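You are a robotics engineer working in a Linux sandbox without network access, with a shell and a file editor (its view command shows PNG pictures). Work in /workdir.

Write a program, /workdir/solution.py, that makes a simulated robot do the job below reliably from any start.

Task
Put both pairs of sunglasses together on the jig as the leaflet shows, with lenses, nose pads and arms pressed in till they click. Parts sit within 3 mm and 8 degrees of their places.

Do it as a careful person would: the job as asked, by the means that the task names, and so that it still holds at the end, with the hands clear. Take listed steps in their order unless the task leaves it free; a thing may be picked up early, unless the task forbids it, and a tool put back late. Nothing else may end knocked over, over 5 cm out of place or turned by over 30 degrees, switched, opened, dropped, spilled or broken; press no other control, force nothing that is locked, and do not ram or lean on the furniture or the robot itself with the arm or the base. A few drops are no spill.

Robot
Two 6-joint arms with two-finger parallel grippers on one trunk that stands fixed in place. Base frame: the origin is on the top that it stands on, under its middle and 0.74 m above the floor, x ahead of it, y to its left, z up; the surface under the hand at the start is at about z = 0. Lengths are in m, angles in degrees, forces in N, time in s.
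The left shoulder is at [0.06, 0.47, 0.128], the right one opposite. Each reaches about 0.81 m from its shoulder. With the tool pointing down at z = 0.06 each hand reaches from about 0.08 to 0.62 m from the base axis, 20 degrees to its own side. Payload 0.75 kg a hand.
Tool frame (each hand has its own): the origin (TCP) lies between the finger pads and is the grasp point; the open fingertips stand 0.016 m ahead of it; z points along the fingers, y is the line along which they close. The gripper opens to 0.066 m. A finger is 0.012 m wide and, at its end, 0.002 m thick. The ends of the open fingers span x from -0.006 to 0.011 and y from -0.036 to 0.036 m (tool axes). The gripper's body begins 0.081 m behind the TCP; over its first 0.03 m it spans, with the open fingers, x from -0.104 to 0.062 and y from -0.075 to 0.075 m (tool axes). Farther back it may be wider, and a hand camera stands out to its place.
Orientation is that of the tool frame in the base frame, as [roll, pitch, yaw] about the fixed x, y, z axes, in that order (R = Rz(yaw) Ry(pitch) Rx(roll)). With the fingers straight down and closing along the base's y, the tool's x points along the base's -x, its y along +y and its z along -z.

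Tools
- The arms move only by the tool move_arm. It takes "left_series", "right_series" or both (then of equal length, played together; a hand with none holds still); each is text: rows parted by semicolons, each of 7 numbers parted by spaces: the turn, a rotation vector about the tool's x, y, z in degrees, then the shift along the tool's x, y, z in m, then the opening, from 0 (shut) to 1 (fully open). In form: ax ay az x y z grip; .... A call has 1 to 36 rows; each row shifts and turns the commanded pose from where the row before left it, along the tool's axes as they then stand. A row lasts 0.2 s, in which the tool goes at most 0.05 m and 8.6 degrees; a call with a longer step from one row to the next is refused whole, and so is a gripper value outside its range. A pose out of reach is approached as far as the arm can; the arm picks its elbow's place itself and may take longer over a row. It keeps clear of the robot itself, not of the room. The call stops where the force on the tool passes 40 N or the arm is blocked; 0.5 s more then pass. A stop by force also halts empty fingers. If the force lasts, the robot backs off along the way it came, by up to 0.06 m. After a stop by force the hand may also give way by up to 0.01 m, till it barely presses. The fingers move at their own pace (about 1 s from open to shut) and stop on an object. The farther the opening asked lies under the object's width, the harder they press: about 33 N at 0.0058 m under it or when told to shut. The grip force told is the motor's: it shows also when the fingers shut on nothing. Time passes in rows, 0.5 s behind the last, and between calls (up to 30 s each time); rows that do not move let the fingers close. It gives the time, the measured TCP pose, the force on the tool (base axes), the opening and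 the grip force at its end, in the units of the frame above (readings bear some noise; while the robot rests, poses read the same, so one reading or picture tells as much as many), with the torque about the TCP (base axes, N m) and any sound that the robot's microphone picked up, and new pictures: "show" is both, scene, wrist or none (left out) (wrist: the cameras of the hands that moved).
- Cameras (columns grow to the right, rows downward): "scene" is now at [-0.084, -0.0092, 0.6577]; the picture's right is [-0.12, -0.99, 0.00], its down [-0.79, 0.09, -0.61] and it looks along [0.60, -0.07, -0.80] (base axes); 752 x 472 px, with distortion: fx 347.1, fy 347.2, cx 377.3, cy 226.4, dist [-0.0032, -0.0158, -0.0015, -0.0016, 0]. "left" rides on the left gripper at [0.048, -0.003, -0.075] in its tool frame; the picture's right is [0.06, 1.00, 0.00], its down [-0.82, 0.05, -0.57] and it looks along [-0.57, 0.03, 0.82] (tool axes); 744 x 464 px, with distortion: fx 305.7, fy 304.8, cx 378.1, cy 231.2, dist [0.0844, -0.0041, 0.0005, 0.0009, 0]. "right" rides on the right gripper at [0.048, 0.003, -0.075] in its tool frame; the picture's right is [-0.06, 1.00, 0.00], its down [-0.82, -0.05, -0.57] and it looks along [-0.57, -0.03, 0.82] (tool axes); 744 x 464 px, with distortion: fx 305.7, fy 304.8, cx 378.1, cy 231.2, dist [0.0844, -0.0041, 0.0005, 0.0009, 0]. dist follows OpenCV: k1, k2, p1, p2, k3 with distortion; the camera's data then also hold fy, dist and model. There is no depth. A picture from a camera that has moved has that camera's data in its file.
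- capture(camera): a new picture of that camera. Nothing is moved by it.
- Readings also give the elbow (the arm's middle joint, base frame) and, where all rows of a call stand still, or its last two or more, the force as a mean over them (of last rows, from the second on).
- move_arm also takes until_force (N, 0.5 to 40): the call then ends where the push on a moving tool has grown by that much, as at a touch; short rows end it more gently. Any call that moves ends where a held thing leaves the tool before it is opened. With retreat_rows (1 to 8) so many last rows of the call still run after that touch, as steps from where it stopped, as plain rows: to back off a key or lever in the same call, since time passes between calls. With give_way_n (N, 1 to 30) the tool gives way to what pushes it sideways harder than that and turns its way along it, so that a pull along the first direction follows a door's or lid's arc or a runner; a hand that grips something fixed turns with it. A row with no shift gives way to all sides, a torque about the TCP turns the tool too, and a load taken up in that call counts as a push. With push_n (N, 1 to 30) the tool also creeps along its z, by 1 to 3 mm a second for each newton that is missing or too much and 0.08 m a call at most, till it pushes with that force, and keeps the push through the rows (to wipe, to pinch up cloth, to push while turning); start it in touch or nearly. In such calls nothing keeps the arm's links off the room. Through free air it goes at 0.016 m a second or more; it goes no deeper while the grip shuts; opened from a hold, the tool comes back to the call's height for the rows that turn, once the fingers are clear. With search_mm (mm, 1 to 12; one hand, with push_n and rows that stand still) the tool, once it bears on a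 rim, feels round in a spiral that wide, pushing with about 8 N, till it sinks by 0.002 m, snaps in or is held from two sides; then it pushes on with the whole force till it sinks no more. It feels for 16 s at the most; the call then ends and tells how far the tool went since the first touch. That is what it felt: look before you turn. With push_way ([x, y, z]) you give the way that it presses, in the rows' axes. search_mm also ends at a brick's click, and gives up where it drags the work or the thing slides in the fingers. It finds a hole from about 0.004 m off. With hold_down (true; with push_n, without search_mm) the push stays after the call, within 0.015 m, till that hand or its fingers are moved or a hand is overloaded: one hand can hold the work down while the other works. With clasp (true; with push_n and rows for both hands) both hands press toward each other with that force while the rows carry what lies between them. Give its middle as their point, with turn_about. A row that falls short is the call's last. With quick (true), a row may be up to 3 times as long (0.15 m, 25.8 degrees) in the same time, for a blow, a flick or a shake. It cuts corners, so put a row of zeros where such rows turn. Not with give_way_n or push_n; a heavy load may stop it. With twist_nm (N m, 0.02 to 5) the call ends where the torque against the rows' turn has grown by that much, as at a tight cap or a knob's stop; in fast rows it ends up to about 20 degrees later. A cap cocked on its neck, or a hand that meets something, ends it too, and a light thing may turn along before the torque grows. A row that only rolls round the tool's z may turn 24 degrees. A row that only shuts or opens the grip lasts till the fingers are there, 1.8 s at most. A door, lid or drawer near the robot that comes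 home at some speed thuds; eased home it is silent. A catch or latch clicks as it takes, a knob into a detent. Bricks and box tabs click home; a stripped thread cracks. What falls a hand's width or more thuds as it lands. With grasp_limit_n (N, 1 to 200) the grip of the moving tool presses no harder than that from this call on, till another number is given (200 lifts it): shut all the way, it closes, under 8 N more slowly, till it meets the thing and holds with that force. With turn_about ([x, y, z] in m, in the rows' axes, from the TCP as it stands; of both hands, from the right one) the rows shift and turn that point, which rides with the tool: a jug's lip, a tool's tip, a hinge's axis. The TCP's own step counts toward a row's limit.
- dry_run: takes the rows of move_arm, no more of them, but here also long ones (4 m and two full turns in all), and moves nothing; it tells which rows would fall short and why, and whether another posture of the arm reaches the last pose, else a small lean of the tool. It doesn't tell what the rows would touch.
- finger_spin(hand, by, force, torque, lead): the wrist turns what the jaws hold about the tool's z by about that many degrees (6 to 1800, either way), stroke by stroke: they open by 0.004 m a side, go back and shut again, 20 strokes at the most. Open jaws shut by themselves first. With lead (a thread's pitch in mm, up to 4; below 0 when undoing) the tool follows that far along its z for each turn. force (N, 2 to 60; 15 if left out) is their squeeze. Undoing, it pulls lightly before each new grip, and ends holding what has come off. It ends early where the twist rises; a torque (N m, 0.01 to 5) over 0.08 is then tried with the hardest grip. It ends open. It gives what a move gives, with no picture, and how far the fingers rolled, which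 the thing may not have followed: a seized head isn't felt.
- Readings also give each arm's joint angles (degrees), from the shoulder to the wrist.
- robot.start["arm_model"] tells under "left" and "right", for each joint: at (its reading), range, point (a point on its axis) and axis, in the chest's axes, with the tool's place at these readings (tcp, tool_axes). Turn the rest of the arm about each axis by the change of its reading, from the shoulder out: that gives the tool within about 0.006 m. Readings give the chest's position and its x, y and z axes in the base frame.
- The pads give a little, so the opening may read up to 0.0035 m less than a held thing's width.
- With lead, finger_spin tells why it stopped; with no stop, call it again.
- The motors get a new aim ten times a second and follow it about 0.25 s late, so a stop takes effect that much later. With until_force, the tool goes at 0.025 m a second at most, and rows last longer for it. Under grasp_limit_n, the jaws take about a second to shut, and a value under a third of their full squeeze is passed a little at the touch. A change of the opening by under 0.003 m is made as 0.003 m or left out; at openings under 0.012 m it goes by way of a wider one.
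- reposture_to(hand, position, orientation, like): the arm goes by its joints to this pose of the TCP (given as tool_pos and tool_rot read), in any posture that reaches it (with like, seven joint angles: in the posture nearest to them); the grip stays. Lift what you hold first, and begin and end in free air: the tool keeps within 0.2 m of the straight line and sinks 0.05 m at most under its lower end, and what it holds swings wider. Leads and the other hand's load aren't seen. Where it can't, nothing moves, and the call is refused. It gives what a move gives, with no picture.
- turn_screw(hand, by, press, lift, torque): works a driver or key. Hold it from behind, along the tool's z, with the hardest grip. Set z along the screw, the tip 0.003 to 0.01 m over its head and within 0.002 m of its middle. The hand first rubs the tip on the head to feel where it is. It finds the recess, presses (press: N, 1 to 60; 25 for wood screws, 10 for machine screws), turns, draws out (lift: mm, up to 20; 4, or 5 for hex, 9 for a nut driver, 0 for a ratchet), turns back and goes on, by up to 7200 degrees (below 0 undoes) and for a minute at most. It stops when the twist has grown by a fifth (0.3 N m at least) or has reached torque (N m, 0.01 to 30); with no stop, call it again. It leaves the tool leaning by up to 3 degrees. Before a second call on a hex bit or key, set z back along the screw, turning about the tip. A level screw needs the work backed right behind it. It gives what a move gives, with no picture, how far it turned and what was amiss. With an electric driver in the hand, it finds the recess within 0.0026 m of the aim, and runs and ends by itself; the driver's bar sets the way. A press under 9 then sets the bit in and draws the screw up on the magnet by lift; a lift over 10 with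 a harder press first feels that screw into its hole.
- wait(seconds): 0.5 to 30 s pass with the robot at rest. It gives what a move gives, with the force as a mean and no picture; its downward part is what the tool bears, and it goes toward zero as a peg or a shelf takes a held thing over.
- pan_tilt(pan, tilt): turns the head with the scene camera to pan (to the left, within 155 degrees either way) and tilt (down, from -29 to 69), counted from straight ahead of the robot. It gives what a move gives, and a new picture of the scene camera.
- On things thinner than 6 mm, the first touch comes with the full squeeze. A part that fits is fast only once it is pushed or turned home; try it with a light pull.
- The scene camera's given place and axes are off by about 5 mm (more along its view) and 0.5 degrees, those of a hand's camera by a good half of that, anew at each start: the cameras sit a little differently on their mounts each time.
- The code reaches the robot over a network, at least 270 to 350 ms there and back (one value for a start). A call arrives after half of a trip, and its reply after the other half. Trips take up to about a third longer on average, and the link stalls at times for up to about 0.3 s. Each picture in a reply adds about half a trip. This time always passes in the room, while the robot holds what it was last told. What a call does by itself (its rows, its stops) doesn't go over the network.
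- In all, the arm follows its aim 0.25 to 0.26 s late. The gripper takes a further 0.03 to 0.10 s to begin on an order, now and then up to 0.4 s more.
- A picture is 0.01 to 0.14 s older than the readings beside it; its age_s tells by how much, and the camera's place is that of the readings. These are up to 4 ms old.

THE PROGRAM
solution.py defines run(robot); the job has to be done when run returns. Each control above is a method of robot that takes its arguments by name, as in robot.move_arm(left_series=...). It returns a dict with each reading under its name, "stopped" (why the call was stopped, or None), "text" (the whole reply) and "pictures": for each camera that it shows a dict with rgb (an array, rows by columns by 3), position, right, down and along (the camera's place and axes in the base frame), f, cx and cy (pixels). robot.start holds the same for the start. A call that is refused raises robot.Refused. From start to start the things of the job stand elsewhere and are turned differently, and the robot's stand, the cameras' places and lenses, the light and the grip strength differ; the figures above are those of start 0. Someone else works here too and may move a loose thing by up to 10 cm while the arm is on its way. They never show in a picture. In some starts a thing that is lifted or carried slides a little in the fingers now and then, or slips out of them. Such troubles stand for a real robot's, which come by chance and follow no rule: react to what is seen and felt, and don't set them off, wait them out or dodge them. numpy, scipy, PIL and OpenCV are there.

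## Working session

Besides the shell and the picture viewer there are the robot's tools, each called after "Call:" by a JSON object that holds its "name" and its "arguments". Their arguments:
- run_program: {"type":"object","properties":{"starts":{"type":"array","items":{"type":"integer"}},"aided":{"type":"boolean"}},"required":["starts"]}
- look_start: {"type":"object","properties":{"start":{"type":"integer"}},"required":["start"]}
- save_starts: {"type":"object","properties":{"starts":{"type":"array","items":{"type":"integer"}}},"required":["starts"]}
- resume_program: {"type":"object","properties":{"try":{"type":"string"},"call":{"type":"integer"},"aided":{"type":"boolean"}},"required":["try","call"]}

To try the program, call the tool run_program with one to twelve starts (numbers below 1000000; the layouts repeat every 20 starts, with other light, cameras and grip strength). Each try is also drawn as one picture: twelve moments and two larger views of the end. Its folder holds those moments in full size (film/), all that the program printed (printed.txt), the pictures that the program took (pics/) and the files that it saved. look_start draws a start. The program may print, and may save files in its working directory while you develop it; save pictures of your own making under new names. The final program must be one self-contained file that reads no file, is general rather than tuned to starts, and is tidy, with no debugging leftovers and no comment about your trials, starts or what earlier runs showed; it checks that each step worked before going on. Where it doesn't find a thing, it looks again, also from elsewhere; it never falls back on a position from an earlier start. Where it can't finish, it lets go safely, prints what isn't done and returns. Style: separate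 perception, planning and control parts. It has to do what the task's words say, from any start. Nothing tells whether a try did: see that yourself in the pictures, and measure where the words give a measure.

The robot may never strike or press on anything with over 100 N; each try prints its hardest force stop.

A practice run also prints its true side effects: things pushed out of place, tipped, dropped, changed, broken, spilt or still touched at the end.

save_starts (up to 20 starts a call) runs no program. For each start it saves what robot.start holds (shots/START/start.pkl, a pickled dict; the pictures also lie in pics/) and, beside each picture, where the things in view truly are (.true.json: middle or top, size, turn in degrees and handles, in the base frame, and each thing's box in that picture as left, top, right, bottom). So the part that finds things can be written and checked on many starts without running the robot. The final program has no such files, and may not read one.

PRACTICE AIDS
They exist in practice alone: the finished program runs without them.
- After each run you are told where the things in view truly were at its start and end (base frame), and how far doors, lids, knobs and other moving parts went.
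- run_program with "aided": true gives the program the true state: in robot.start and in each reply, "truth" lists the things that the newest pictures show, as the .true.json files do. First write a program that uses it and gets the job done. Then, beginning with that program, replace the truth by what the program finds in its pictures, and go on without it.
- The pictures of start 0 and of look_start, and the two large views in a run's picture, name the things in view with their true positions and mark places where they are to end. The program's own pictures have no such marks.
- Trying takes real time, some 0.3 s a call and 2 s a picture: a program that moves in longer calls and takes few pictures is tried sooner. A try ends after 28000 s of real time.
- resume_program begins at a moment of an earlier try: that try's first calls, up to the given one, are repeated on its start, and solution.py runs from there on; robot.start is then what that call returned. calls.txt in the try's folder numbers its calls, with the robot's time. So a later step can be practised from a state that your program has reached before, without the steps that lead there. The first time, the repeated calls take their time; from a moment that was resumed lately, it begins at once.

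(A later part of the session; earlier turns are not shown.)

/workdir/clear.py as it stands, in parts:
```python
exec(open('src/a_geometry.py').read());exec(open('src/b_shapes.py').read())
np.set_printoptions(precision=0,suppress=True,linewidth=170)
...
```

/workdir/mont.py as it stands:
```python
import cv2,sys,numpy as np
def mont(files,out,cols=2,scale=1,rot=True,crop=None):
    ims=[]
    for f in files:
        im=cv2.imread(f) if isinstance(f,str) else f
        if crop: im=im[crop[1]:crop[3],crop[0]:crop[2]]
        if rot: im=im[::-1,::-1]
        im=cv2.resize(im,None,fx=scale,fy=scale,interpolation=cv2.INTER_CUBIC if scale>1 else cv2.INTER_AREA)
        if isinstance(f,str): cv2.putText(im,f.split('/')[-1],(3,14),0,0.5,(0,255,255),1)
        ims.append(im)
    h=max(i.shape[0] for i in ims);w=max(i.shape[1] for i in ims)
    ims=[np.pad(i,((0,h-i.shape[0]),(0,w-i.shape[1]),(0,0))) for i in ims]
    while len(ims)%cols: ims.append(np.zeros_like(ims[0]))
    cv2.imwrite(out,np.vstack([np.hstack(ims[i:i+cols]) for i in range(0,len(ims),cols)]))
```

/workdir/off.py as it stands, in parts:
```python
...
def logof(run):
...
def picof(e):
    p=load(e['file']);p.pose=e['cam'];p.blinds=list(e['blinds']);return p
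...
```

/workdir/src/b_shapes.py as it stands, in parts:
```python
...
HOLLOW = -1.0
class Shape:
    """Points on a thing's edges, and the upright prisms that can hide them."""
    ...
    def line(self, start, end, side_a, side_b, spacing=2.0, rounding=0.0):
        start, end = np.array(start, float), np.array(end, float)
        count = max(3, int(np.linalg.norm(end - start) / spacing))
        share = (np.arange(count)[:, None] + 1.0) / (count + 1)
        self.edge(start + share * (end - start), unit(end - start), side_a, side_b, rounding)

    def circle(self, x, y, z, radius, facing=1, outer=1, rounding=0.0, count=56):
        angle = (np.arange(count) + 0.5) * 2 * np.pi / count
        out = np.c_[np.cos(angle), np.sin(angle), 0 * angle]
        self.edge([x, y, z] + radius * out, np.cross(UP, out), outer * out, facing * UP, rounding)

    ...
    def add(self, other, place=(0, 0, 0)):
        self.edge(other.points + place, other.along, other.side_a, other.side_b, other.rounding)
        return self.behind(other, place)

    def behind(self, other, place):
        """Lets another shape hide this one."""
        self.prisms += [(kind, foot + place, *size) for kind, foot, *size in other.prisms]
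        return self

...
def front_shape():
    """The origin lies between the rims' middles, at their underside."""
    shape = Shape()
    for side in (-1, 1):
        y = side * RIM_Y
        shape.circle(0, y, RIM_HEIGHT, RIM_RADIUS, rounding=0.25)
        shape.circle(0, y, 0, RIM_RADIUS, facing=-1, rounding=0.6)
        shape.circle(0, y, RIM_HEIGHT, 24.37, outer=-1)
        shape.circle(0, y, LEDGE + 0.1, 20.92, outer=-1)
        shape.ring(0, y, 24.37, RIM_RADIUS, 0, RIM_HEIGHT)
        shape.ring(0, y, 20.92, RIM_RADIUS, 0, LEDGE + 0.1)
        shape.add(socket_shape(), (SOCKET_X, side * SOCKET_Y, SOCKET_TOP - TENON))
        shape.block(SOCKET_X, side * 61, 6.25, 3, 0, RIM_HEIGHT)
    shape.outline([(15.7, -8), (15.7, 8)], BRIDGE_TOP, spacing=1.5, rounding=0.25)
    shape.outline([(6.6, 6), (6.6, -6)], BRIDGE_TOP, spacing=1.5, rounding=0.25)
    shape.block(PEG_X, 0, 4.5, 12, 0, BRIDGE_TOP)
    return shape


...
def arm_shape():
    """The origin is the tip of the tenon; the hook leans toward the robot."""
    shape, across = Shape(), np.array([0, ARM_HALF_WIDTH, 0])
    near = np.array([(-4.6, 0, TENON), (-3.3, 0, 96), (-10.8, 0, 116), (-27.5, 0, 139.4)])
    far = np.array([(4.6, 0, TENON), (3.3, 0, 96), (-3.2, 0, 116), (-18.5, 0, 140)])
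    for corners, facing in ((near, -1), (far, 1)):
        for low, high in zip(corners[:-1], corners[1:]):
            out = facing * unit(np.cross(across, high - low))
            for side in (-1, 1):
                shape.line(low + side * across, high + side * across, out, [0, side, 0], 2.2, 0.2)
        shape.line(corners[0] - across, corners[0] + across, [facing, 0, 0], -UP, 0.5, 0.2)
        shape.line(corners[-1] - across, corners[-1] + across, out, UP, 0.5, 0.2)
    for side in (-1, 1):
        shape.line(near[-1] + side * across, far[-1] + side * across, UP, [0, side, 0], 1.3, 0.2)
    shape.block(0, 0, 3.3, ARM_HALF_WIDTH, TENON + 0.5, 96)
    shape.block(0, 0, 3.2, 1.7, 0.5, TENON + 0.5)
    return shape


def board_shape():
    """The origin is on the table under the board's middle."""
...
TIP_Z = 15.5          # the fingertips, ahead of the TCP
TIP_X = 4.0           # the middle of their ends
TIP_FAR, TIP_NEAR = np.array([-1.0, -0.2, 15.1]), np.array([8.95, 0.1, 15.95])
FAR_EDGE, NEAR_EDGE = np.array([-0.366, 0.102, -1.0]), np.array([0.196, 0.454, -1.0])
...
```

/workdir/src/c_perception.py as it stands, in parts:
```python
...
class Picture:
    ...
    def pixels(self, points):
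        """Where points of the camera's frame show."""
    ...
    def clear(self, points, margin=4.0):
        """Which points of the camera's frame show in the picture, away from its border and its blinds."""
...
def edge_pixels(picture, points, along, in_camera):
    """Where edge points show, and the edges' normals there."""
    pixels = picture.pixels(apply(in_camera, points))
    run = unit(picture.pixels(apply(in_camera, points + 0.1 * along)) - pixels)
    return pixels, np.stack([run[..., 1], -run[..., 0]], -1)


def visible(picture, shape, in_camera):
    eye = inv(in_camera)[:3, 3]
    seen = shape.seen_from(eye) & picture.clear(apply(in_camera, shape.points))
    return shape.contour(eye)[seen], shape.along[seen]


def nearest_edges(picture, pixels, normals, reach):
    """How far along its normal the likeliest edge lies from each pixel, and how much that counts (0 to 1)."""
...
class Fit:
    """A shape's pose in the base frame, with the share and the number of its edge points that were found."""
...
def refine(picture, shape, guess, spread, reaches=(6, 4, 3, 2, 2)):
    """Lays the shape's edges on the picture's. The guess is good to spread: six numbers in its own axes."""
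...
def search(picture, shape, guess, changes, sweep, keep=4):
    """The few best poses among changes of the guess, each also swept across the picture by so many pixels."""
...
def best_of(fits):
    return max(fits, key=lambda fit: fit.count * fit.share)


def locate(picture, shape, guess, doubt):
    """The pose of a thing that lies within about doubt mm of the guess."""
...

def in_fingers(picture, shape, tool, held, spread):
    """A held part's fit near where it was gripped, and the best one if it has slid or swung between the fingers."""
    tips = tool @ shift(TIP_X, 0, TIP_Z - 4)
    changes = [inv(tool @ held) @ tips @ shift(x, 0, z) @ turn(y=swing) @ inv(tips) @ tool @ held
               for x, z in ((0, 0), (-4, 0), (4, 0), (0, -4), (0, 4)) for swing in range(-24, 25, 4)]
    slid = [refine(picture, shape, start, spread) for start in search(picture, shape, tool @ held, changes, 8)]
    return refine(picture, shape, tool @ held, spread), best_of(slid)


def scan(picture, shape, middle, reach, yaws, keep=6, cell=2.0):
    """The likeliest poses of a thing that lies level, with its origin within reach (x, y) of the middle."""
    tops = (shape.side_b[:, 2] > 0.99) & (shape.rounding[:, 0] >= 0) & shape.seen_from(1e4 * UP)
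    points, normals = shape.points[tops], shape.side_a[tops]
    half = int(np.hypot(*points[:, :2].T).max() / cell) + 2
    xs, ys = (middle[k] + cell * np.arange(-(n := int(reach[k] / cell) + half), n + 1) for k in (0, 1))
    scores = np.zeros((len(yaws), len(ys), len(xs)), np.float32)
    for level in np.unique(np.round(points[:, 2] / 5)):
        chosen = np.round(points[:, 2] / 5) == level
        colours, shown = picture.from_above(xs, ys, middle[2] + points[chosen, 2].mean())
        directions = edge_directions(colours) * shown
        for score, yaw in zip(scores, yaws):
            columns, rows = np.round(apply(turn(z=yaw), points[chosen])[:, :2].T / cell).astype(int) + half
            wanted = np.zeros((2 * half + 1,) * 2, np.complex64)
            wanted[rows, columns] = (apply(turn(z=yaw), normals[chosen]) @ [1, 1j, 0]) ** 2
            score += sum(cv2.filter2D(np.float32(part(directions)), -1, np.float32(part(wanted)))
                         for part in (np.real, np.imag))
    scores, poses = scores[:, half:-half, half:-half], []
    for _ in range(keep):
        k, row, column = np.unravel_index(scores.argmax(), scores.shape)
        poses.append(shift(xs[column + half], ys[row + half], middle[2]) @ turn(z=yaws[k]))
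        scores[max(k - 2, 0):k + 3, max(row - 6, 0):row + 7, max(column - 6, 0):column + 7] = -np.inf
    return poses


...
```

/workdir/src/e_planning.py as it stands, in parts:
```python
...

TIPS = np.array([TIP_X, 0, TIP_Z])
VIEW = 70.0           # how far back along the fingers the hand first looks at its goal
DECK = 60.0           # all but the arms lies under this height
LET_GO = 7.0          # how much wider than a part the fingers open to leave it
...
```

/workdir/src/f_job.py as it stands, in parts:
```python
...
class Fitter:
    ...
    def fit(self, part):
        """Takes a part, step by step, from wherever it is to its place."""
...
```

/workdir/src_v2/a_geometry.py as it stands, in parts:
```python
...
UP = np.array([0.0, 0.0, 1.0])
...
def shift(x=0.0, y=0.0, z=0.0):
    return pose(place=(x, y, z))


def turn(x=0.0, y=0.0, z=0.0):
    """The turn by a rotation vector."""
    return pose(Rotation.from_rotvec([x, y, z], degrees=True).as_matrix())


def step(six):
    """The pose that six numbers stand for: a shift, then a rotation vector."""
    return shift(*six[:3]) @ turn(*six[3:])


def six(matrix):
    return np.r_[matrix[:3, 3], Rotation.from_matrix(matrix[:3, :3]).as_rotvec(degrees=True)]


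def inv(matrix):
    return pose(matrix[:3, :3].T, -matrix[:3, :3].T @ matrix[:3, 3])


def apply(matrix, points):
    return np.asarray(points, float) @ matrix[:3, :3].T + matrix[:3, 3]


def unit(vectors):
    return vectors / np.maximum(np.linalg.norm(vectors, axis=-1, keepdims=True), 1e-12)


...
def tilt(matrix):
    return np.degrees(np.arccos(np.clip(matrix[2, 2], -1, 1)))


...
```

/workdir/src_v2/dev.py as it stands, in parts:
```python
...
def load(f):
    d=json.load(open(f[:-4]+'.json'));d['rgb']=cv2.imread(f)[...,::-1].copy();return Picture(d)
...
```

```bash
cd /workdir && cat > t.py <<'E'
exec(open('off.py').read())
np.set_printoptions(precision=2,suppress=True,linewidth=170)
L=logof('033')
for n in (44,45,46,47,48,49,53,54,55,56,57,58,59,63,64,65,66,71):
    es={e['name']:e for e in L if e['n']==n}
    tr=list(es.values())[0]['truth'] or []
    arms=[(t['centre'],t['yaw'],t['tilt'],t['foot_top_z']) for t in tr if t['name']=='tortoiseshell sunglasses arm']
    arms=[a for a in arms if (a[0][1]>0.15)==(n>50)]
    s=''
    if 'held' in es and 'jig' in es:
        r=inv(es['jig']['pose'])@es['held']['pose'];s=six(r)
    print(n,arms,s)
E
python t.py | cut -c1-330
```

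```text
44 [] 
45 [([0.296, 0.075, 0.13], -89.0, 3, [0.06, 0.201])] [-38.22  26.21  60.37   0.02  -1.07   0.03]
46 [([0.333, 0.07, 0.121], -89.0, 3, [0.051, 0.192])] [-2.25 22.14 50.5   0.89 -1.36  0.3 ]
47 [([0.351, 0.068, 0.114], -89.0, 2, [0.044, 0.184])] [14.81 19.79 42.54  0.48 -0.49 -0.22]
48 [([0.348, 0.068, 0.114], -89.0, 2, [0.044, 0.185])] [11.66 19.66 42.87  0.26 -0.33 -0.29]
49 [([0.349, 0.068, 0.114], -89.0, 2, [0.044, 0.185])] [12.75 19.68 42.9   0.4  -0.35 -0.34]
53 [([0.29, 0.366, 0.117], -87.0, 1, [0.047, 0.187])] 
54 [([0.307, 0.205, 0.132], -89.0, 2, [0.062, 0.202])] [-29.58 156.36  64.6   -0.08   1.03   0.24]
55 [([0.333, 0.202, 0.116], -89.0, 3, [0.045, 0.186])] [ -3.9  153.41  46.77   0.13   2.87  -0.35]
56 [([0.347, 0.198, 0.113], -89.0, 6, [0.042, 0.184])] [ 13.74 150.17  45.52   0.6   -0.59  -0.64]
57 [([0.347, 0.198, 0.111], -89.0, 6, [0.039, 0.182])] [ 13.77 150.33  42.73   1.12  -0.55  -0.28]
58 [([0.347, 0.2, 0.11], -88.0, 5, [0.039, 0.181])] [ 13.29 150.71  41.74  -0.21   0.22   0.07]
59 [([0.349, 0.199, 0.104], -90.0, 3, [0.033, 0.175])] 
63 [([0.348, 0.201, 0.139], -90.0, 3, [0.068, 0.209])] 
64 [([0.301, 0.201, 0.13], -89.0, 4, [0.059, 0.201])] [-33.94 151.91  62.     0.69   0.1   -0.29]
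65 [([0.331, 0.202, 0.121], -88.0, 5, [0.05, 0.192])] [ -4.01 152.98  52.81   0.53  -0.78   0.26]
66 [([0.349, 0.199, 0.111], -89.0, 4, [0.04, 0.182])] [ 12.16 150.24  43.6    0.93   0.18   0.07]
71 [([0.347, 0.2, 0.113], -87.0, 4, [0.042, 0.184])] [ 12.11 150.6   43.26  -0.43   0.17   0.8 ]
```

View /workdir/pics/a.png

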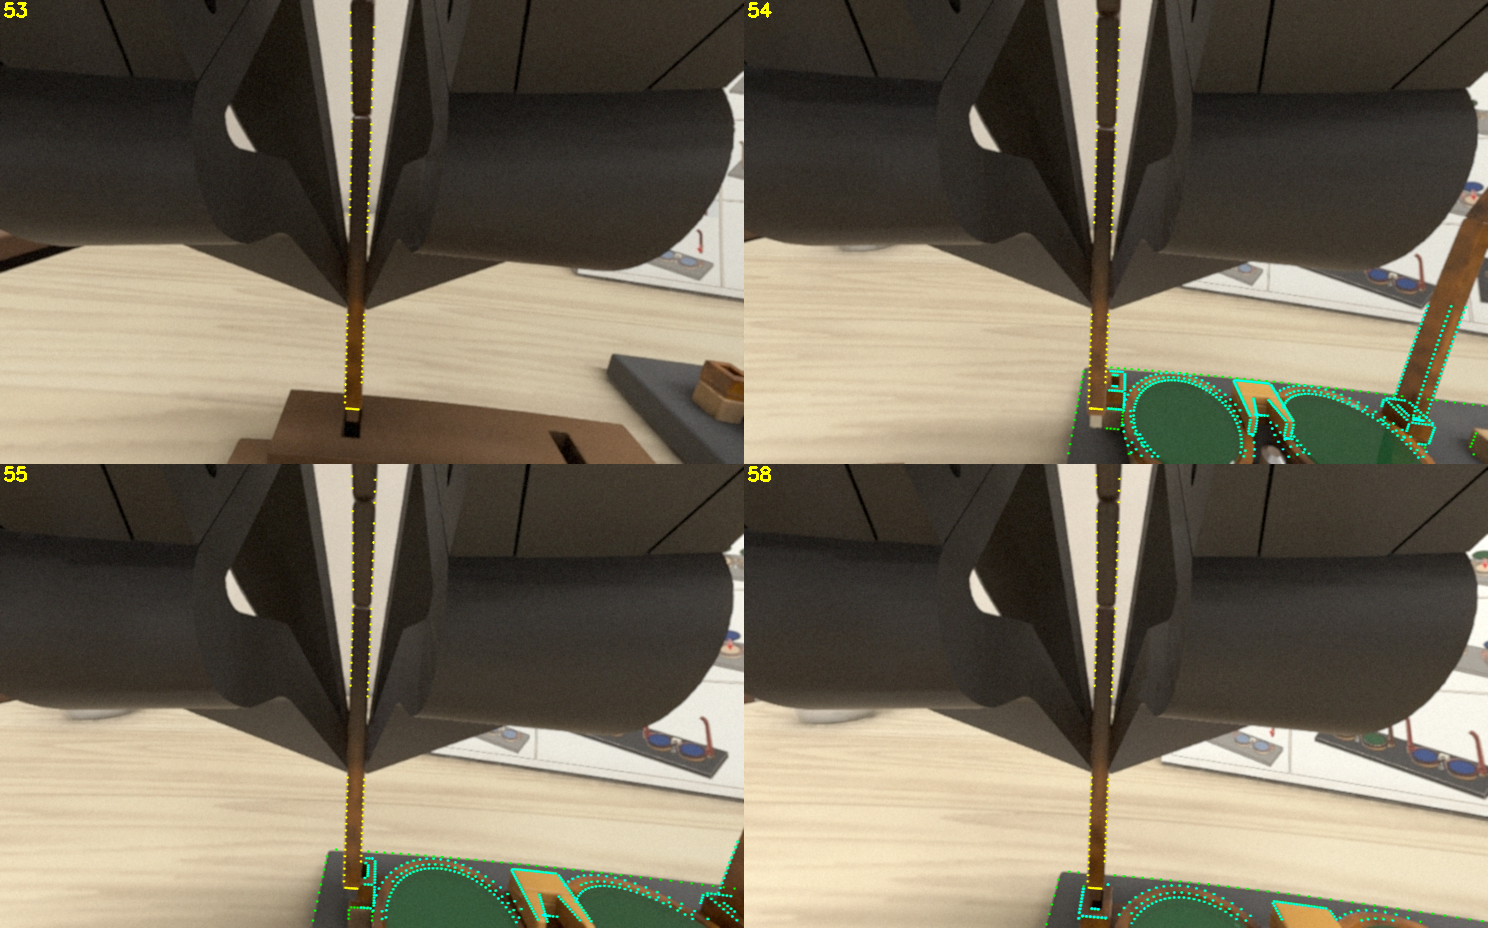

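```bash
cd /workdir && cat > t.py <<'E'
exec(open('off.py').read())
np.set_printoptions(precision=2,suppress=True,linewidth=170)
L=logof('033')
H=[e for e in L if e['name']=='held' and len(e['shape'].points)==len(arm_shape().points)]
print([e['n'] for e in H])
ims=[]
for e in H[::3]:
    p=picof(e);c=inv(p.pose)@e['pose']
    im=(255*(p.rgb[...,::-1]/255.)**.7).astype(np.uint8)
    col=[]
    for pt,h in (((-10.8,0,116),20),((-3.3,0,96),20),((-4.6,0,7),30)):
        u=p.pixels(apply(c,np.array([pt])))[0];k=5
        M=np.array([[-k,0,100+k*u[0]],[0,-k,h*k+k*u[1]]],float)
        t=cv2.warpAffine(im,M,(200,2*h*k),flags=cv2.INTER_CUBIC);cv2.line(t,(0,h*k),(25,h*k),(0,255,255),1);col.append(t)
    t=np.vstack(col);cv2.putText(t,str(e['n']),(3,16),0,.6,(0,255,255),2);ims.append(t)
cv2.imwrite('pics/a.png',np.hstack(ims[:10]))
E
python t.py | cut -c1-330
```

```text
[44, 45, 46, 47, 48, 49, 53, 54, 55, 56, 57, 58, 63, 64, 65, 66, 67, 68, 69, 70, 71, 112, 113, 114, 115, 116, 117, 121, 122, 123, 124, 125]
```

View /workdir/pics/a.png

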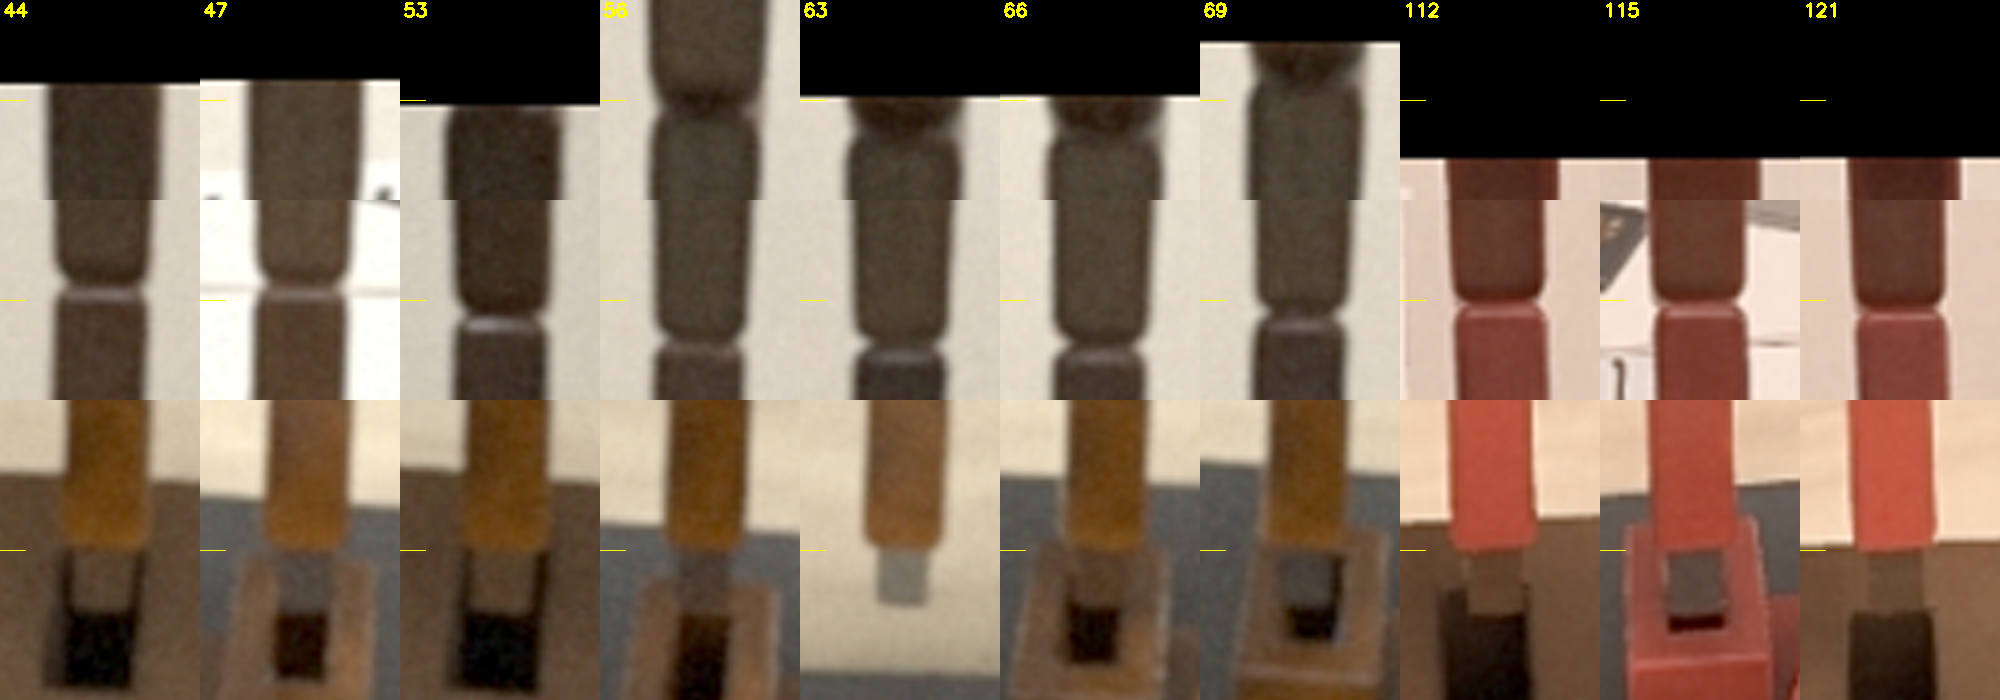

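```bash
cd /workdir && cat > t.py <<'E'
exec(open('off.py').read())
import json
np.set_printoptions(precision=2,suppress=True,linewidth=170)
R=[];T=[]
for s in range(20):
    f=glob.glob(f'shots/{s}/pics/*scene*.true.json')[0];J=json.load(open(f))
    J=J if isinstance(J,list) else J.get('things',J)
    for col in ('tortoiseshell','coral'):
        b=[t for t in J if t['name']==col+' parts board']
        if not b: continue
        b=b[0];B=shift(*1000*np.array(b['centre'][:2]))@turn(z=b['yaw']+90)
        for t in J:
            if t['name']==col+' sunglasses arm': R.append(apply(inv(B),1000*np.array(t['centre'])));T.append((t['tilt'],t['yaw']-b['yaw'],*t['foot_top_z']))
R=np.array(R);R[:,1]=abs(R[:,1]);print(len(R),R.mean(0),R.std(0),np.mean(T,0),np.std(T,0));print(J[0])
E
python t.py | cut -c1-330; grep -n "centre\|middle" runs/033_start1/calls.txt | head -3
```

```text
73 [52.16 35.04 80.  ] [0.46 0.54 0.  ] [1.   0.   0.01 0.15] [0. 0. 0. 0.]
{'name': 'tortoiseshell sunglasses front', 'centre': [0.225, 0.271, 0.026], 'size': [0.141, 0.055, 0.011], 'yaw': -62.0, 'tilt': 0, 'foot_top_z': [0.02, 0.031], 'box': [172, 250, 249, 301]}
```

```bash
cd /workdir && cp -r src src_v3 && python - <<'E'
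import re
p='src/b_shapes.py';s=open(p).read()
s=s.replace("""        shape.line(corners[0] - across, corners[0] + across, [facing, 0, 0], -UP, 0.5, 0.2)
""","""        shape.line(corners[0] - across, corners[0] + across, [facing, 0, 0], -UP, 0.3, 0.2)
""")
s=s.replace("""    for side in (-1, 1):
        shape.line(near[-1] + side * across, far[-1] + side * across, UP, [0, side, 0], 1.3, 0.2)
""","""    for notch in near[1:3]:
        shape.line(notch - 0.7 * across, notch + 0.7 * across, [-1, 0, 0], [-1, 0, 0], 0.25, HOLLOW)
    for side in (-1, 1):
        shape.line(near[-1] + side * across, far[-1] + side * across, UP, [0, side, 0], 1.3, 0.2)
""")
open(p,'w').write(s)
E
cat > t.py <<'E'
exec(open('off.py').read())
np.set_printoptions(precision=2,suppress=True,linewidth=170)
A=arm_shape()
for run in ('030','031','032','033'):
  try: L=logof(run)
  except Exception as x: print(run,x);continue
  for e in L:
    if e['name']=='part' and e['shape'].points[:,2].max()>130 and e['file']:
        p=picof(e);g=e['guess']@shift(0.4)@turn(y=-1)
        sh=Shape().add(A).behind(board_shape(),-np.array([64.8,35,9]))
        f=refine(p,sh,g,[0.2,0.3,0.1,0.3,0.2,1])
        c=inv(p.pose)@f.pose;o=[]
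        for pt in ((-3.3,0,96),(-10.8,0,116)):
            P=np.array(pt)+np.outer(np.linspace(-1.4,1.4,7),[0,1,0]);T=np.tile([0,1.,0],(7,1))
            if p.clear(apply(c,P)).all():
                u,n=edge_pixels(p,P,T,c);off,w=nearest_edges(p,u,n,8);up=(p.pixels(apply(c,P+UP))-u)[3]@n[3];o.append('%.2f mm (w %.1f, %.1f px/mm)'%(np.median(off)/up,w.mean(),abs(up)))
        print(run,e['n'],'%.2f %d'%(f.share,f.count),six(inv(g)@f.pose),o)
E
python t.py | cut -c1-330
```

```text
030 [Errno 2] No such file or directory: '/workdir/runs/030_start0/log.pkl'
031 1 0.77 108 [ 0.19 -0.07 -0.11 -0.19  0.02  1.5 ] ['0.16 mm (w 1.0, 2.1 px/mm)', '-0.39 mm (w 1.0, 2.4 px/mm)']
031 2 0.95 118 [-0.03 -0.22 -0.13 -0.17 -0.04  0.89] ['-0.06 mm (w 1.0, 3.1 px/mm)', '0.01 mm (w 1.0, 4.0 px/mm)']
031 3 0.92 46 [ 0.05  0.11 -0.19  0.11  0.05 -0.01] ['-0.05 mm (w 1.0, 4.5 px/mm)']
032 1 0.77 108 [ 0.19  0.01 -0.06 -0.14  0.09  1.39] ['0.10 mm (w 1.0, 2.1 px/mm)', '-0.45 mm (w 1.0, 2.5 px/mm)']
032 2 0.98 115 [-0.02 -0.2  -0.05 -0.15  0.01  0.8 ] ['-0.07 mm (w 1.0, 3.2 px/mm)', '0.01 mm (w 0.8, 4.0 px/mm)']
032 3 0.97 84 [ 0.06 -0.07 -0.16 -0.04  0.13  0.83] ['-0.04 mm (w 1.0, 4.5 px/mm)']
032 13 0.91 127 [ 0.04  0.03  0.15  0.04  0.48 -0.27] ['1.03 mm (w 1.0, 2.1 px/mm)', '0.51 mm (w 0.4, 2.4 px/mm)']
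032 14 0.91 110 [ 0.03  0.06 -0.3   0.1  -0.06 -0.45] ['-0.02 mm (w 1.0, 3.2 px/mm)', '-0.32 mm (w 0.8, 4.1 px/mm)']
032 15 0.84 73 [ 0.08  0.27 -0.23  0.23  0.15  0.41] ['-0.40 mm (w 1.0, 4.4 px/mm)']
033 41 0.88 129 [ 0.19  0.03  0.12  0.12  0.47 -0.8 ] ['0.73 mm (w 1.0, 2.1 px/mm)', '0.01 mm (w 0.7, 2.5 px/mm)']
033 42 0.78 100 [ 0.07  0.09 -0.05  0.08  0.15 -0.16] ['-0.02 mm (w 1.0, 3.2 px/mm)', '-0.12 mm (w 0.6, 3.9 px/mm)']
033 43 0.89 56 [-0.16  0.23  0.42  0.26 -0.15 -0.62] ['0.07 mm (w 1.0, 4.4 px/mm)', '0.05 mm (w 0.7, 6.4 px/mm)']
033 50 0.73 102 [ 0.24  0.08  0.15 -0.18  0.58  1.63] ['-0.02 mm (w 1.0, 2.2 px/mm)', '0.39 mm (w 0.9, 2.5 px/mm)']
033 51 0.79 98 [ 0.23 -0.17  0.12 -0.28  0.39  1.56] ['0.04 mm (w 1.0, 3.2 px/mm)', '0.13 mm (w 0.7, 4.0 px/mm)']
033 52 0.95 83 [ 0.02 -0.06  0.28 -0.04  0.13  2.07] ['0.09 mm (w 1.0, 4.6 px/mm)']
033 109 0.98 137 [ 0.19  0.19 -0.    0.18  0.25 -0.39] ['0.04 mm (w 1.0, 2.1 px/mm)', '0.05 mm (w 1.0, 2.4 px/mm)']
033 110 0.93 115 [ 0.05  0.14 -0.18  0.1   0.07 -0.63] ['-0.00 mm (w 1.0, 3.1 px/mm)', '-0.06 mm (w 0.9, 3.9 px/mm)']
033 111 0.98 84 [ 0.04  0.08 -0.09  0.04  0.12  0.25] ['-0.02 mm (w 1.0, 4.5 px/mm)']
033 118 0.95 140 [ 0.   -0.16  0.05 -0.12  0.13  0.07] ['-0.07 mm (w 1.0, 2.1 px/mm)', '0.28 mm (w 0.9, 2.5 px/mm)']
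033 119 0.95 119 [-0.06 -0.19 -0.05 -0.14 -0.03  0.1 ] ['-0.03 mm (w 1.0, 3.1 px/mm)', '-0.08 mm (w 0.9, 3.8 px/mm)']
033 120 0.89 76 [-0.04 -0.2   0.02 -0.12  0.01 -0.01] ['0.01 mm (w 1.0, 4.4 px/mm)']
```

```bash
cd /workdir && python - <<'E'
p='src/c_perception.py';s=open(p).read()
a=s.index("def in_fingers");b=s.index("def scan")
s=s[:a]+'''def in_fingers(picture, shape, tool, held, spread):
    """A held part's fit near where it was gripped, and the best one if it has slid down or swung since."""
    pinch = apply(inv(held), PINCH)
    shape, gripped = Shape().add(shape, -pinch), tool @ held @ shift(*pinch)
    axis, down = held[1, :3], -gripped[2, :3]
    changes = [shift(*way * down) @ turn(*swing * axis) for way in range(-2, 11) for swing in range(-24, 25, 2)]
    loose = np.add(spread, np.r_[0.3 + np.abs(down), np.abs(axis)])
    fits = (refine(picture, shape, gripped, spread),
            best_of([refine(picture, shape, start, loose) for start in search(picture, shape, gripped, changes, 2)]))
    return [Fit(fit.pose @ shift(*-pinch), fit.share, fit.count) for fit in fits]


'''+s[b:]
open(p,'w').write(s)
p='src/b_shapes.py';s=open(p).read()
s=s.replace("""TIP_FAR, TIP_NEAR =""","""TIPS = np.array([TIP_X, 0, TIP_Z])
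PINCH = TIPS - [0, 0, 3]
TIP_FAR, TIP_NEAR =""")
open(p,'w').write(s)
p='src/e_planning.py';s=open(p).read()
s=s.replace("TIPS = np.array([TIP_X, 0, TIP_Z])\n","")
open(p,'w').write(s)
E
cat > t.py <<'E'
exec(open('off.py').read())
np.set_printoptions(precision=2,suppress=True,linewidth=170)
A=arm_shape();L=logof('033');play=[0.25,0.5,0.3,0.4,0.6,0.3]
S=Shape().add(A).behind(board_shape(),-np.array([64.8,35,9]))
for e in L:
    if e['shape'].points[:,2].max()<130 or len(e['shape'].points)>400: continue
    if e['name']=='part':
        p=picof(e);f=refine(p,S,e['guess']@shift(0.3)@turn(y=-.8),[0.2,0.3,0.1,0.3,0.2,1]);corr=inv(e['pose'])@f.pose;fresh=True
    if e['name']=='loose':
        p=picof(e);f=locate(p,A,e['pose'],3);corr=inv(e['pose'])@f.pose;fresh=True
    if e['name']=='held':
        p=picof(e);tool=e['tool']
        if fresh and e['n']!=53: g=inv(tool)@e['guess']@corr
        elif fresh: g=inv(tool)@e['guess']@inv(step([0.13,0.13,1.06,-0.09,0.23,0.05]))@corr
        t0=time.time();a,b=in_fingers(p,A,tool,g,play);t0=time.time()-t0
        f=b if b.share>a.share+.08 and b.count>a.count+4 else a
        s=''
        J=[x for x in L if x['n']==e['n'] and x['name']=='jig']
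        if J and e['truth']:
            r=inv(J[0]['pose'])@f.pose;c=apply(r,[-11.9,0,70])
            j=[t for t in e['truth'] if t['name']=='sunglasses jig'][0];Jt=shift(*1000*np.array(j['centre'][:2]))@turn(z=j['yaw']+90)
            tr=min(((apply(inv(Jt),1000*np.array(t['centre'])),t['tilt']) for t in e['truth'] if t['name'].endswith(' arm')),key=lambda t:np.linalg.norm(t[0]-c))
            s='tilt %.1f true %d'%(tilt(r),tr[1]),six(r)[3:5],c-tr[0]
        print(e['n'],'%.2f %d %.2f %d %.2fs'%(a.share,a.count,b.share,b.count,t0),'S' if f is b else ' ',six(inv(g)@inv(tool)@f.pose),*s)
        if f is b or fresh: g=inv(tool)@f.pose
        fresh=False
E
python t.py | cut -c1-330
```

```text
44 0.96 98 0.99 100 0.12s   [ 0.47  0.15  0.28 -0.06 -0.01  0.17]
45 0.93 94 0.97 98 0.11s   [ 0.02 -0.09  0.03 -0.05  0.39  0.36] tilt 2.7 true 3 [ 0.04 -2.69] [0.48 1.   0.18]
46 0.88 89 0.96 97 0.12s   [-0.12  0.04  0.07  0.05  0.48  0.1 ] tilt 3.1 true 3 [ 0.89 -2.95] [-0.94  0.83 -0.72]
47 0.93 94 0.96 98 0.11s   [-0.12  0.26  0.05  0.3   0.55  0.2 ] tilt 2.1 true 2 [ 0.55 -2.04] [-0.77  1.08 -1.44]
48 0.95 95 0.99 101 0.11s   [-0.08  0.26  0.05  0.33  0.51  0.2 ] tilt 1.9 true 2 [ 0.3 -1.9] [-0.73  1.25 -1.08]
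49 0.95 95 0.99 101 0.11s   [-0.12  0.3   0.04  0.35  0.56  0.2 ] tilt 1.9 true 2 [ 0.44 -1.86] [-0.61  1.11 -1.05]
53 0.96 98 0.99 101 0.11s   [ 1.07  0.24 -0.06  0.02 -0.63  0.06]
54 0.84 87 0.85 101 0.11s   [-2.15 -0.   -0.45  0.09  2.21  0.16] tilt 0.8 true 2 [-0.08  0.75] [1.43 1.18 1.43]
55 0.71 72 0.92 91 0.11s S [-0.04  0.35 -6.05  0.34  0.5   0.47] tilt 2.7 true 3 [ 0.53 -2.62] [ 0.95  0.88 -1.79]
56 0.94 76 0.95 76 0.10s   [-0.02  0.12 -0.03  0.09  0.25 -0.08] tilt 5.7 true 6 [ 0.97 -5.63] [ 1.07  1.17 -0.84]
57 0.94 76 0.96 77 0.11s   [-0.    0.12  0.    0.11  0.04 -0.06] tilt 6.0 true 6 [ 1.52 -5.82] [ 0.92  0.61 -1.66]
58 0.90 73 0.93 75 0.12s   [-0.02  0.11  0.05  0.1   0.09 -0.05] tilt 5.0 true 5 [ 0.22 -5.  ] [ 1.33  0.46 -1.38]
63 0.87 99 0.90 103 0.12s   [ 1.29  0.14 -0.06 -0.04 -1.05  0.12]
64 0.87 100 0.87 100 0.12s   [ 0.59  0.18 -0.54  0.2  -0.34  0.16] tilt 1.5 true 4 [ 0.84 -1.53] [ 3.83  0.24 -0.53]
65 0.85 98 0.91 105 0.11s   [ 0.09  0.22 -0.17  0.28  0.04  0.11] tilt 2.0 true 5 [ 0.66 -2.05] [ 2.72  0.39 -0.45]
66 0.82 94 0.91 105 0.11s S [ 0.1   0.28 -0.11  0.39 -0.37  0.17] tilt 1.6 true 4 [ 1.07 -1.5 ] [1.54 0.18 0.51]
67 0.86 99 0.90 103 0.11s   [ 0.4   0.16 -0.39  0.16 -0.19  0.18] tilt 3.1 true 5 [ 1.84 -2.65] [ 0.84 -0.67 -0.72]
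68 0.87 100 0.88 101 0.11s   [ 0.38  0.14 -0.42  0.14 -0.12  0.16] tilt 0.0 true 3 [-0.33 -0.71] [ 2.86  0.03 -0.52]
69 0.87 99 0.89 102 0.10s   [ 0.34  0.14 -0.42  0.15 -0.14  0.16] tilt 1.7 true 4 [-0.51 -1.86] [ 2.43  0.3  -0.42]
70 0.89 101 0.91 105 0.09s   [ 0.34  0.16 -0.42  0.17 -0.11  0.18] tilt 0.9 true 3 [-0.32 -1.25] [ 3.44  1.18 -1.35]
71 0.90 103 0.90 103 0.08s   [ 0.34  0.17 -0.32  0.19 -0.18  0.18] tilt 1.4 true 4 [-0.3  -1.64] [ 2.33  0.89 -0.84]
112 0.86 86 0.86 86 0.11s   [ 1.37  0.49  0.06  0.52 -1.06 -0.03]
113 0.79 80 0.87 88 0.10s   [-0.04 -0.08  0.01 -0.05  0.07  0.02] tilt 3.7 true 3 [-0.02 -3.69] [ 1.7   1.72 -1.24]
114 0.84 84 0.85 85 0.11s   [-0.11  0.08  0.03  0.07  0.14 -0.  ] tilt 3.0 true 2 [-0.3  -2.97] [ 1.8   1.04 -1.33]
115 0.84 84 0.84 84 0.11s   [-0.15  0.12  0.04  0.11  0.2  -0.01] tilt 2.4 true 1 [ 0.35 -2.4 ] [ 0.11  0.53 -1.85]
116 0.84 84 0.84 84 0.10s   [-0.04  0.15  0.01  0.15  0.09  0.01] tilt 1.7 true 1 [ 0.28 -1.69] [-0.05  0.55 -2.14]
117 0.84 84 0.84 84 0.11s   [-0.05  0.16 -0.01  0.17  0.09  0.03] tilt 1.7 true 1 [ 0.14 -1.73] [ 0.52  1.22 -1.49]
121 1.00 64 1.00 64 0.10s   [ 0.74 -0.2  -0.5   0.04 -0.59  0.07]
122 0.95 61 0.97 64 0.10s   [ 0.11 -0.01 -0.02  0.01 -0.09  0.08] tilt 1.5 true 1 [-0.18 -1.48] [-0.79  1.33 -1.03]
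123 0.98 63 1.00 64 0.10s   [ 0.14  0.03 -0.02  0.05 -0.12  0.09] tilt 3.1 true 1 [-0.6  -3.06] [-3.81  0.36 -1.6 ]
124 0.97 62 0.97 62 0.11s   [ 0.08  0.08 -0.05  0.12 -0.07  0.06] tilt 0.6 true 1 [-0.22 -0.54] [-3.16  0.56 -1.3 ]
125 0.98 63 0.98 63 0.10s   [ 0.09  0.09 -0.04  0.13 -0.08  0.07] tilt 0.9 true 1 [-0.2  -0.89] [-2.4   0.35 -1.4 ]
```

```bash
cd /workdir && cat >> t.py <<'E'
        if e['n'] in (44,53,54,56,63,66,112,115,121,124):
            c=inv(p.pose)@f.pose;im=(255*(p.rgb[...,::-1]/255.)**.7).astype(np.uint8);col=[];P,T=visible(p,A,c);U=p.pixels(apply(c,P))
            for pt,h in (((-10.8,0,116),20),((-3.3,0,96),20),((-4.6,0,7),30)):
                u=p.pixels(apply(c,np.array([pt])))[0];k=5
                M=np.array([[-k,0,100+k*u[0]],[0,-k,h*k+k*u[1]]],float)
                t=cv2.warpAffine(im,M,(200,2*h*k),flags=cv2.INTER_CUBIC);col.append(t)
                for q in U@M[:,:2].T+M[:,2]: cv2.circle(t,tuple(int(v) for v in np.round(q)),1,(0,255,255),-1)
            t=np.vstack(col);cv2.putText(t,str(e['n']),(3,16),0,.6,(0,255,255),2);ims.append(t)
cv2.imwrite('pics/a.png',np.hstack(ims))
E
sed -i '2a ims=[]' t.py; python t.py >/dev/null
```

```text
(no output)
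```

View /workdir/pics/a.png

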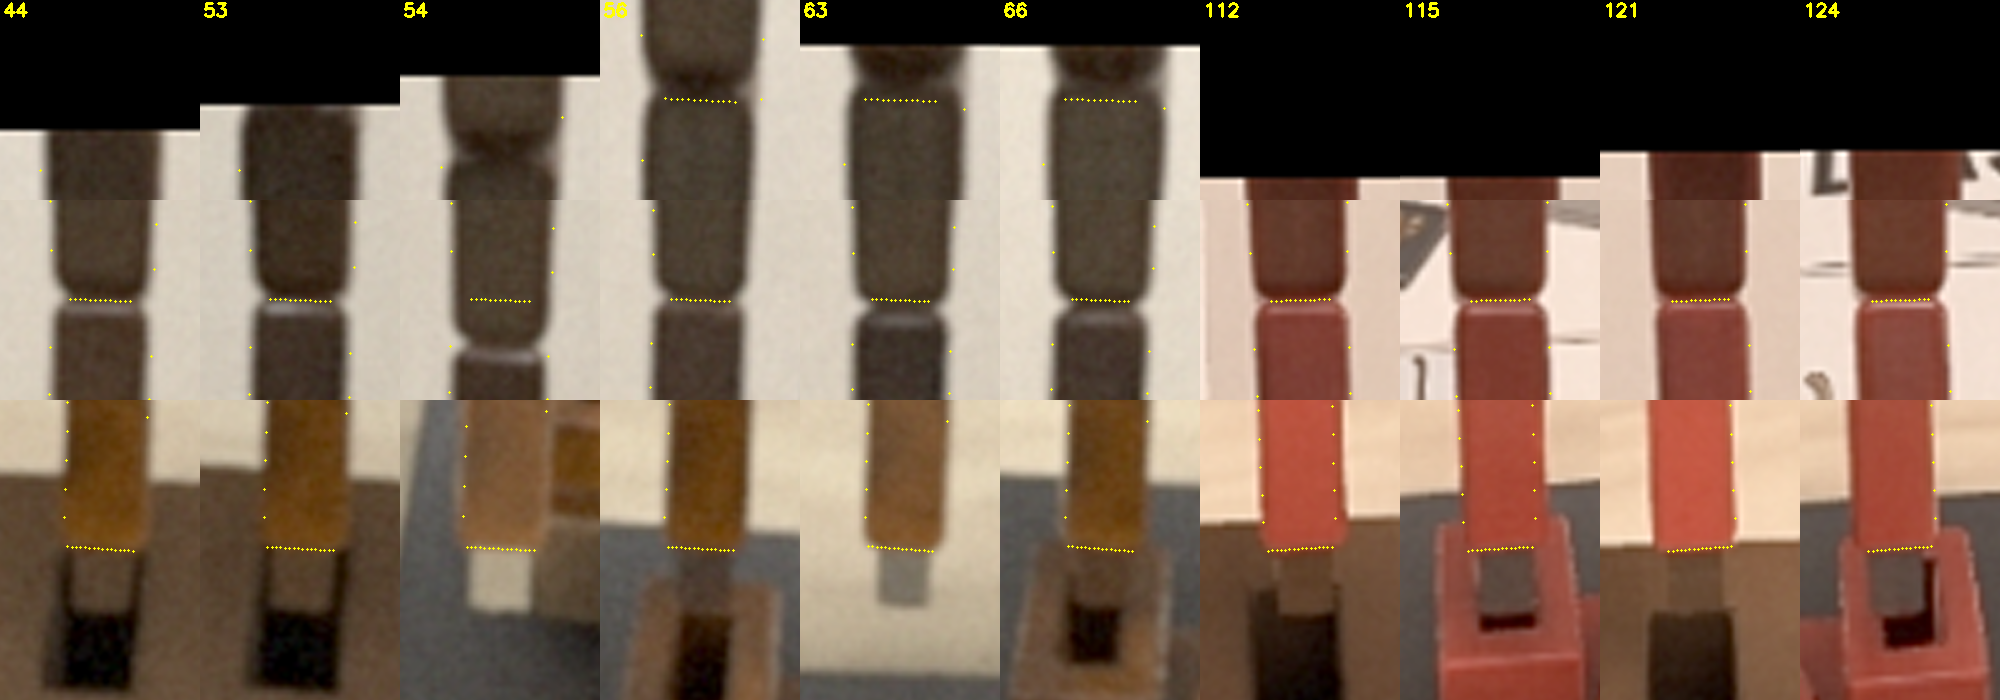

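```bash
cd /workdir && cat > t2.py <<'E'
exec(open('off.py').read())
np.set_printoptions(precision=2,suppress=True,linewidth=170)
A=arm_shape();S=Shape().add(A).behind(board_shape(),-np.array([64.8,35,9]))
near=np.array([(-4.6,0,7),(-3.3,0,96),(-10.8,0,116),(-27.5,0,139.4)])
zs=np.array([9,14,20,28,38,46,55,65,75,85,91,100,106,112,120,127,134.]);R={z:[] for z in zs}
for run in ('031','032','033'):
  L=logof(run)
  for e in L:
    if e['shape'].points[:,2].max()<130 or len(e['shape'].points)>400 or not e['file']: continue
    if e['name']=='part': p=picof(e);w=refine(p,S,e['guess']@shift(0.3)@turn(y=-.8),[0.05,0.3,0.05,0.3,0.05,.5]).pose;lo=37
    elif e['name']=='held' and e['n'] not in range(53,72): p=picof(e);w=e['pose'];lo=0
    else: continue
    c=inv(p.pose)@w;eye=inv(c)[:3,3];o=[]
    for z in zs:
        if z<lo: continue
        x=np.interp(z,near[:,2],near[:,0]);W=[]
        for s in (-1,1):
            P=np.array([[x+1,s*2.4,z+d] for d in (-1,0,1)]);T=np.tile(unit(np.array([np.interp(z+1,near[:,2],near[:,0])-x,0,1])),(3,1))
            if not p.clear(apply(c,P),2).all(): break
            u,n=edge_pixels(p,P,T,c);off,wt=nearest_edges(p,u,n,3);k=((p.pixels(apply(c,P+[0,s*.1,0]))-u)*n).sum(1)*10
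            if wt.min()<.8: break
            W.append(2.4+np.mean(off/k))
        if len(W)==2: R[z].append((sum(W),abs(eye[1])/abs(eye[0]),np.linalg.norm(eye-P[1]),e['side']=='left'))
for z in zs:
    r=np.array(R[z])
    if len(r):
        g=r[r[:,1]<.05];print(z,len(g),'left %.2f right %.2f'%(np.median(g[g[:,3]==1,0]),np.median(g[g[:,3]==0,0])),'sd %.2f'%g[:,0].std(),'slope %.3f'%g[:,1].mean(),'dist %.0f'%g[:,2].mean())
E
python t2.py 2>/dev/null| cut -c1-330
```

```text
9.0 13 left 5.36 right 5.62 sd 0.16 slope 0.039 dist 115
14.0 23 left 5.46 right 5.58 sd 0.10 slope 0.040 dist 112
20.0 26 left 5.38 right 5.48 sd 0.07 slope 0.041 dist 108
28.0 27 left 5.30 right 5.45 sd 0.08 slope 0.041 dist 104
38.0 21 left 5.29 right 5.42 sd 0.10 slope 0.037 dist 103
46.0 12 left 5.16 right 5.24 sd 0.07 slope 0.034 dist 113
55.0 13 left 5.06 right 5.17 sd 0.07 slope 0.033 dist 112
65.0 39 left 5.10 right 5.20 sd 0.11 slope 0.038 dist 96
75.0 40 left 5.00 right 5.07 sd 0.11 slope 0.038 dist 93
85.0 40 left 4.94 right 5.00 sd 0.13 slope 0.038 dist 92
91.0 40 left 4.93 right 4.95 sd 0.13 slope 0.038 dist 92
100.0 40 left 4.90 right 4.84 sd 0.13 slope 0.038 dist 91
106.0 40 left 4.92 right 4.92 sd 0.13 slope 0.038 dist 90
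112.0 40 left 4.88 right 4.89 sd 0.17 slope 0.038 dist 89
120.0 7 left 4.66 right 4.72 sd 0.17 slope 0.031 dist 101
127.0 7 left 4.82 right 4.74 sd 0.17 slope 0.031 dist 96
134.0 7 left 4.96 right 5.00 sd 0.15 slope 0.031 dist 92
```

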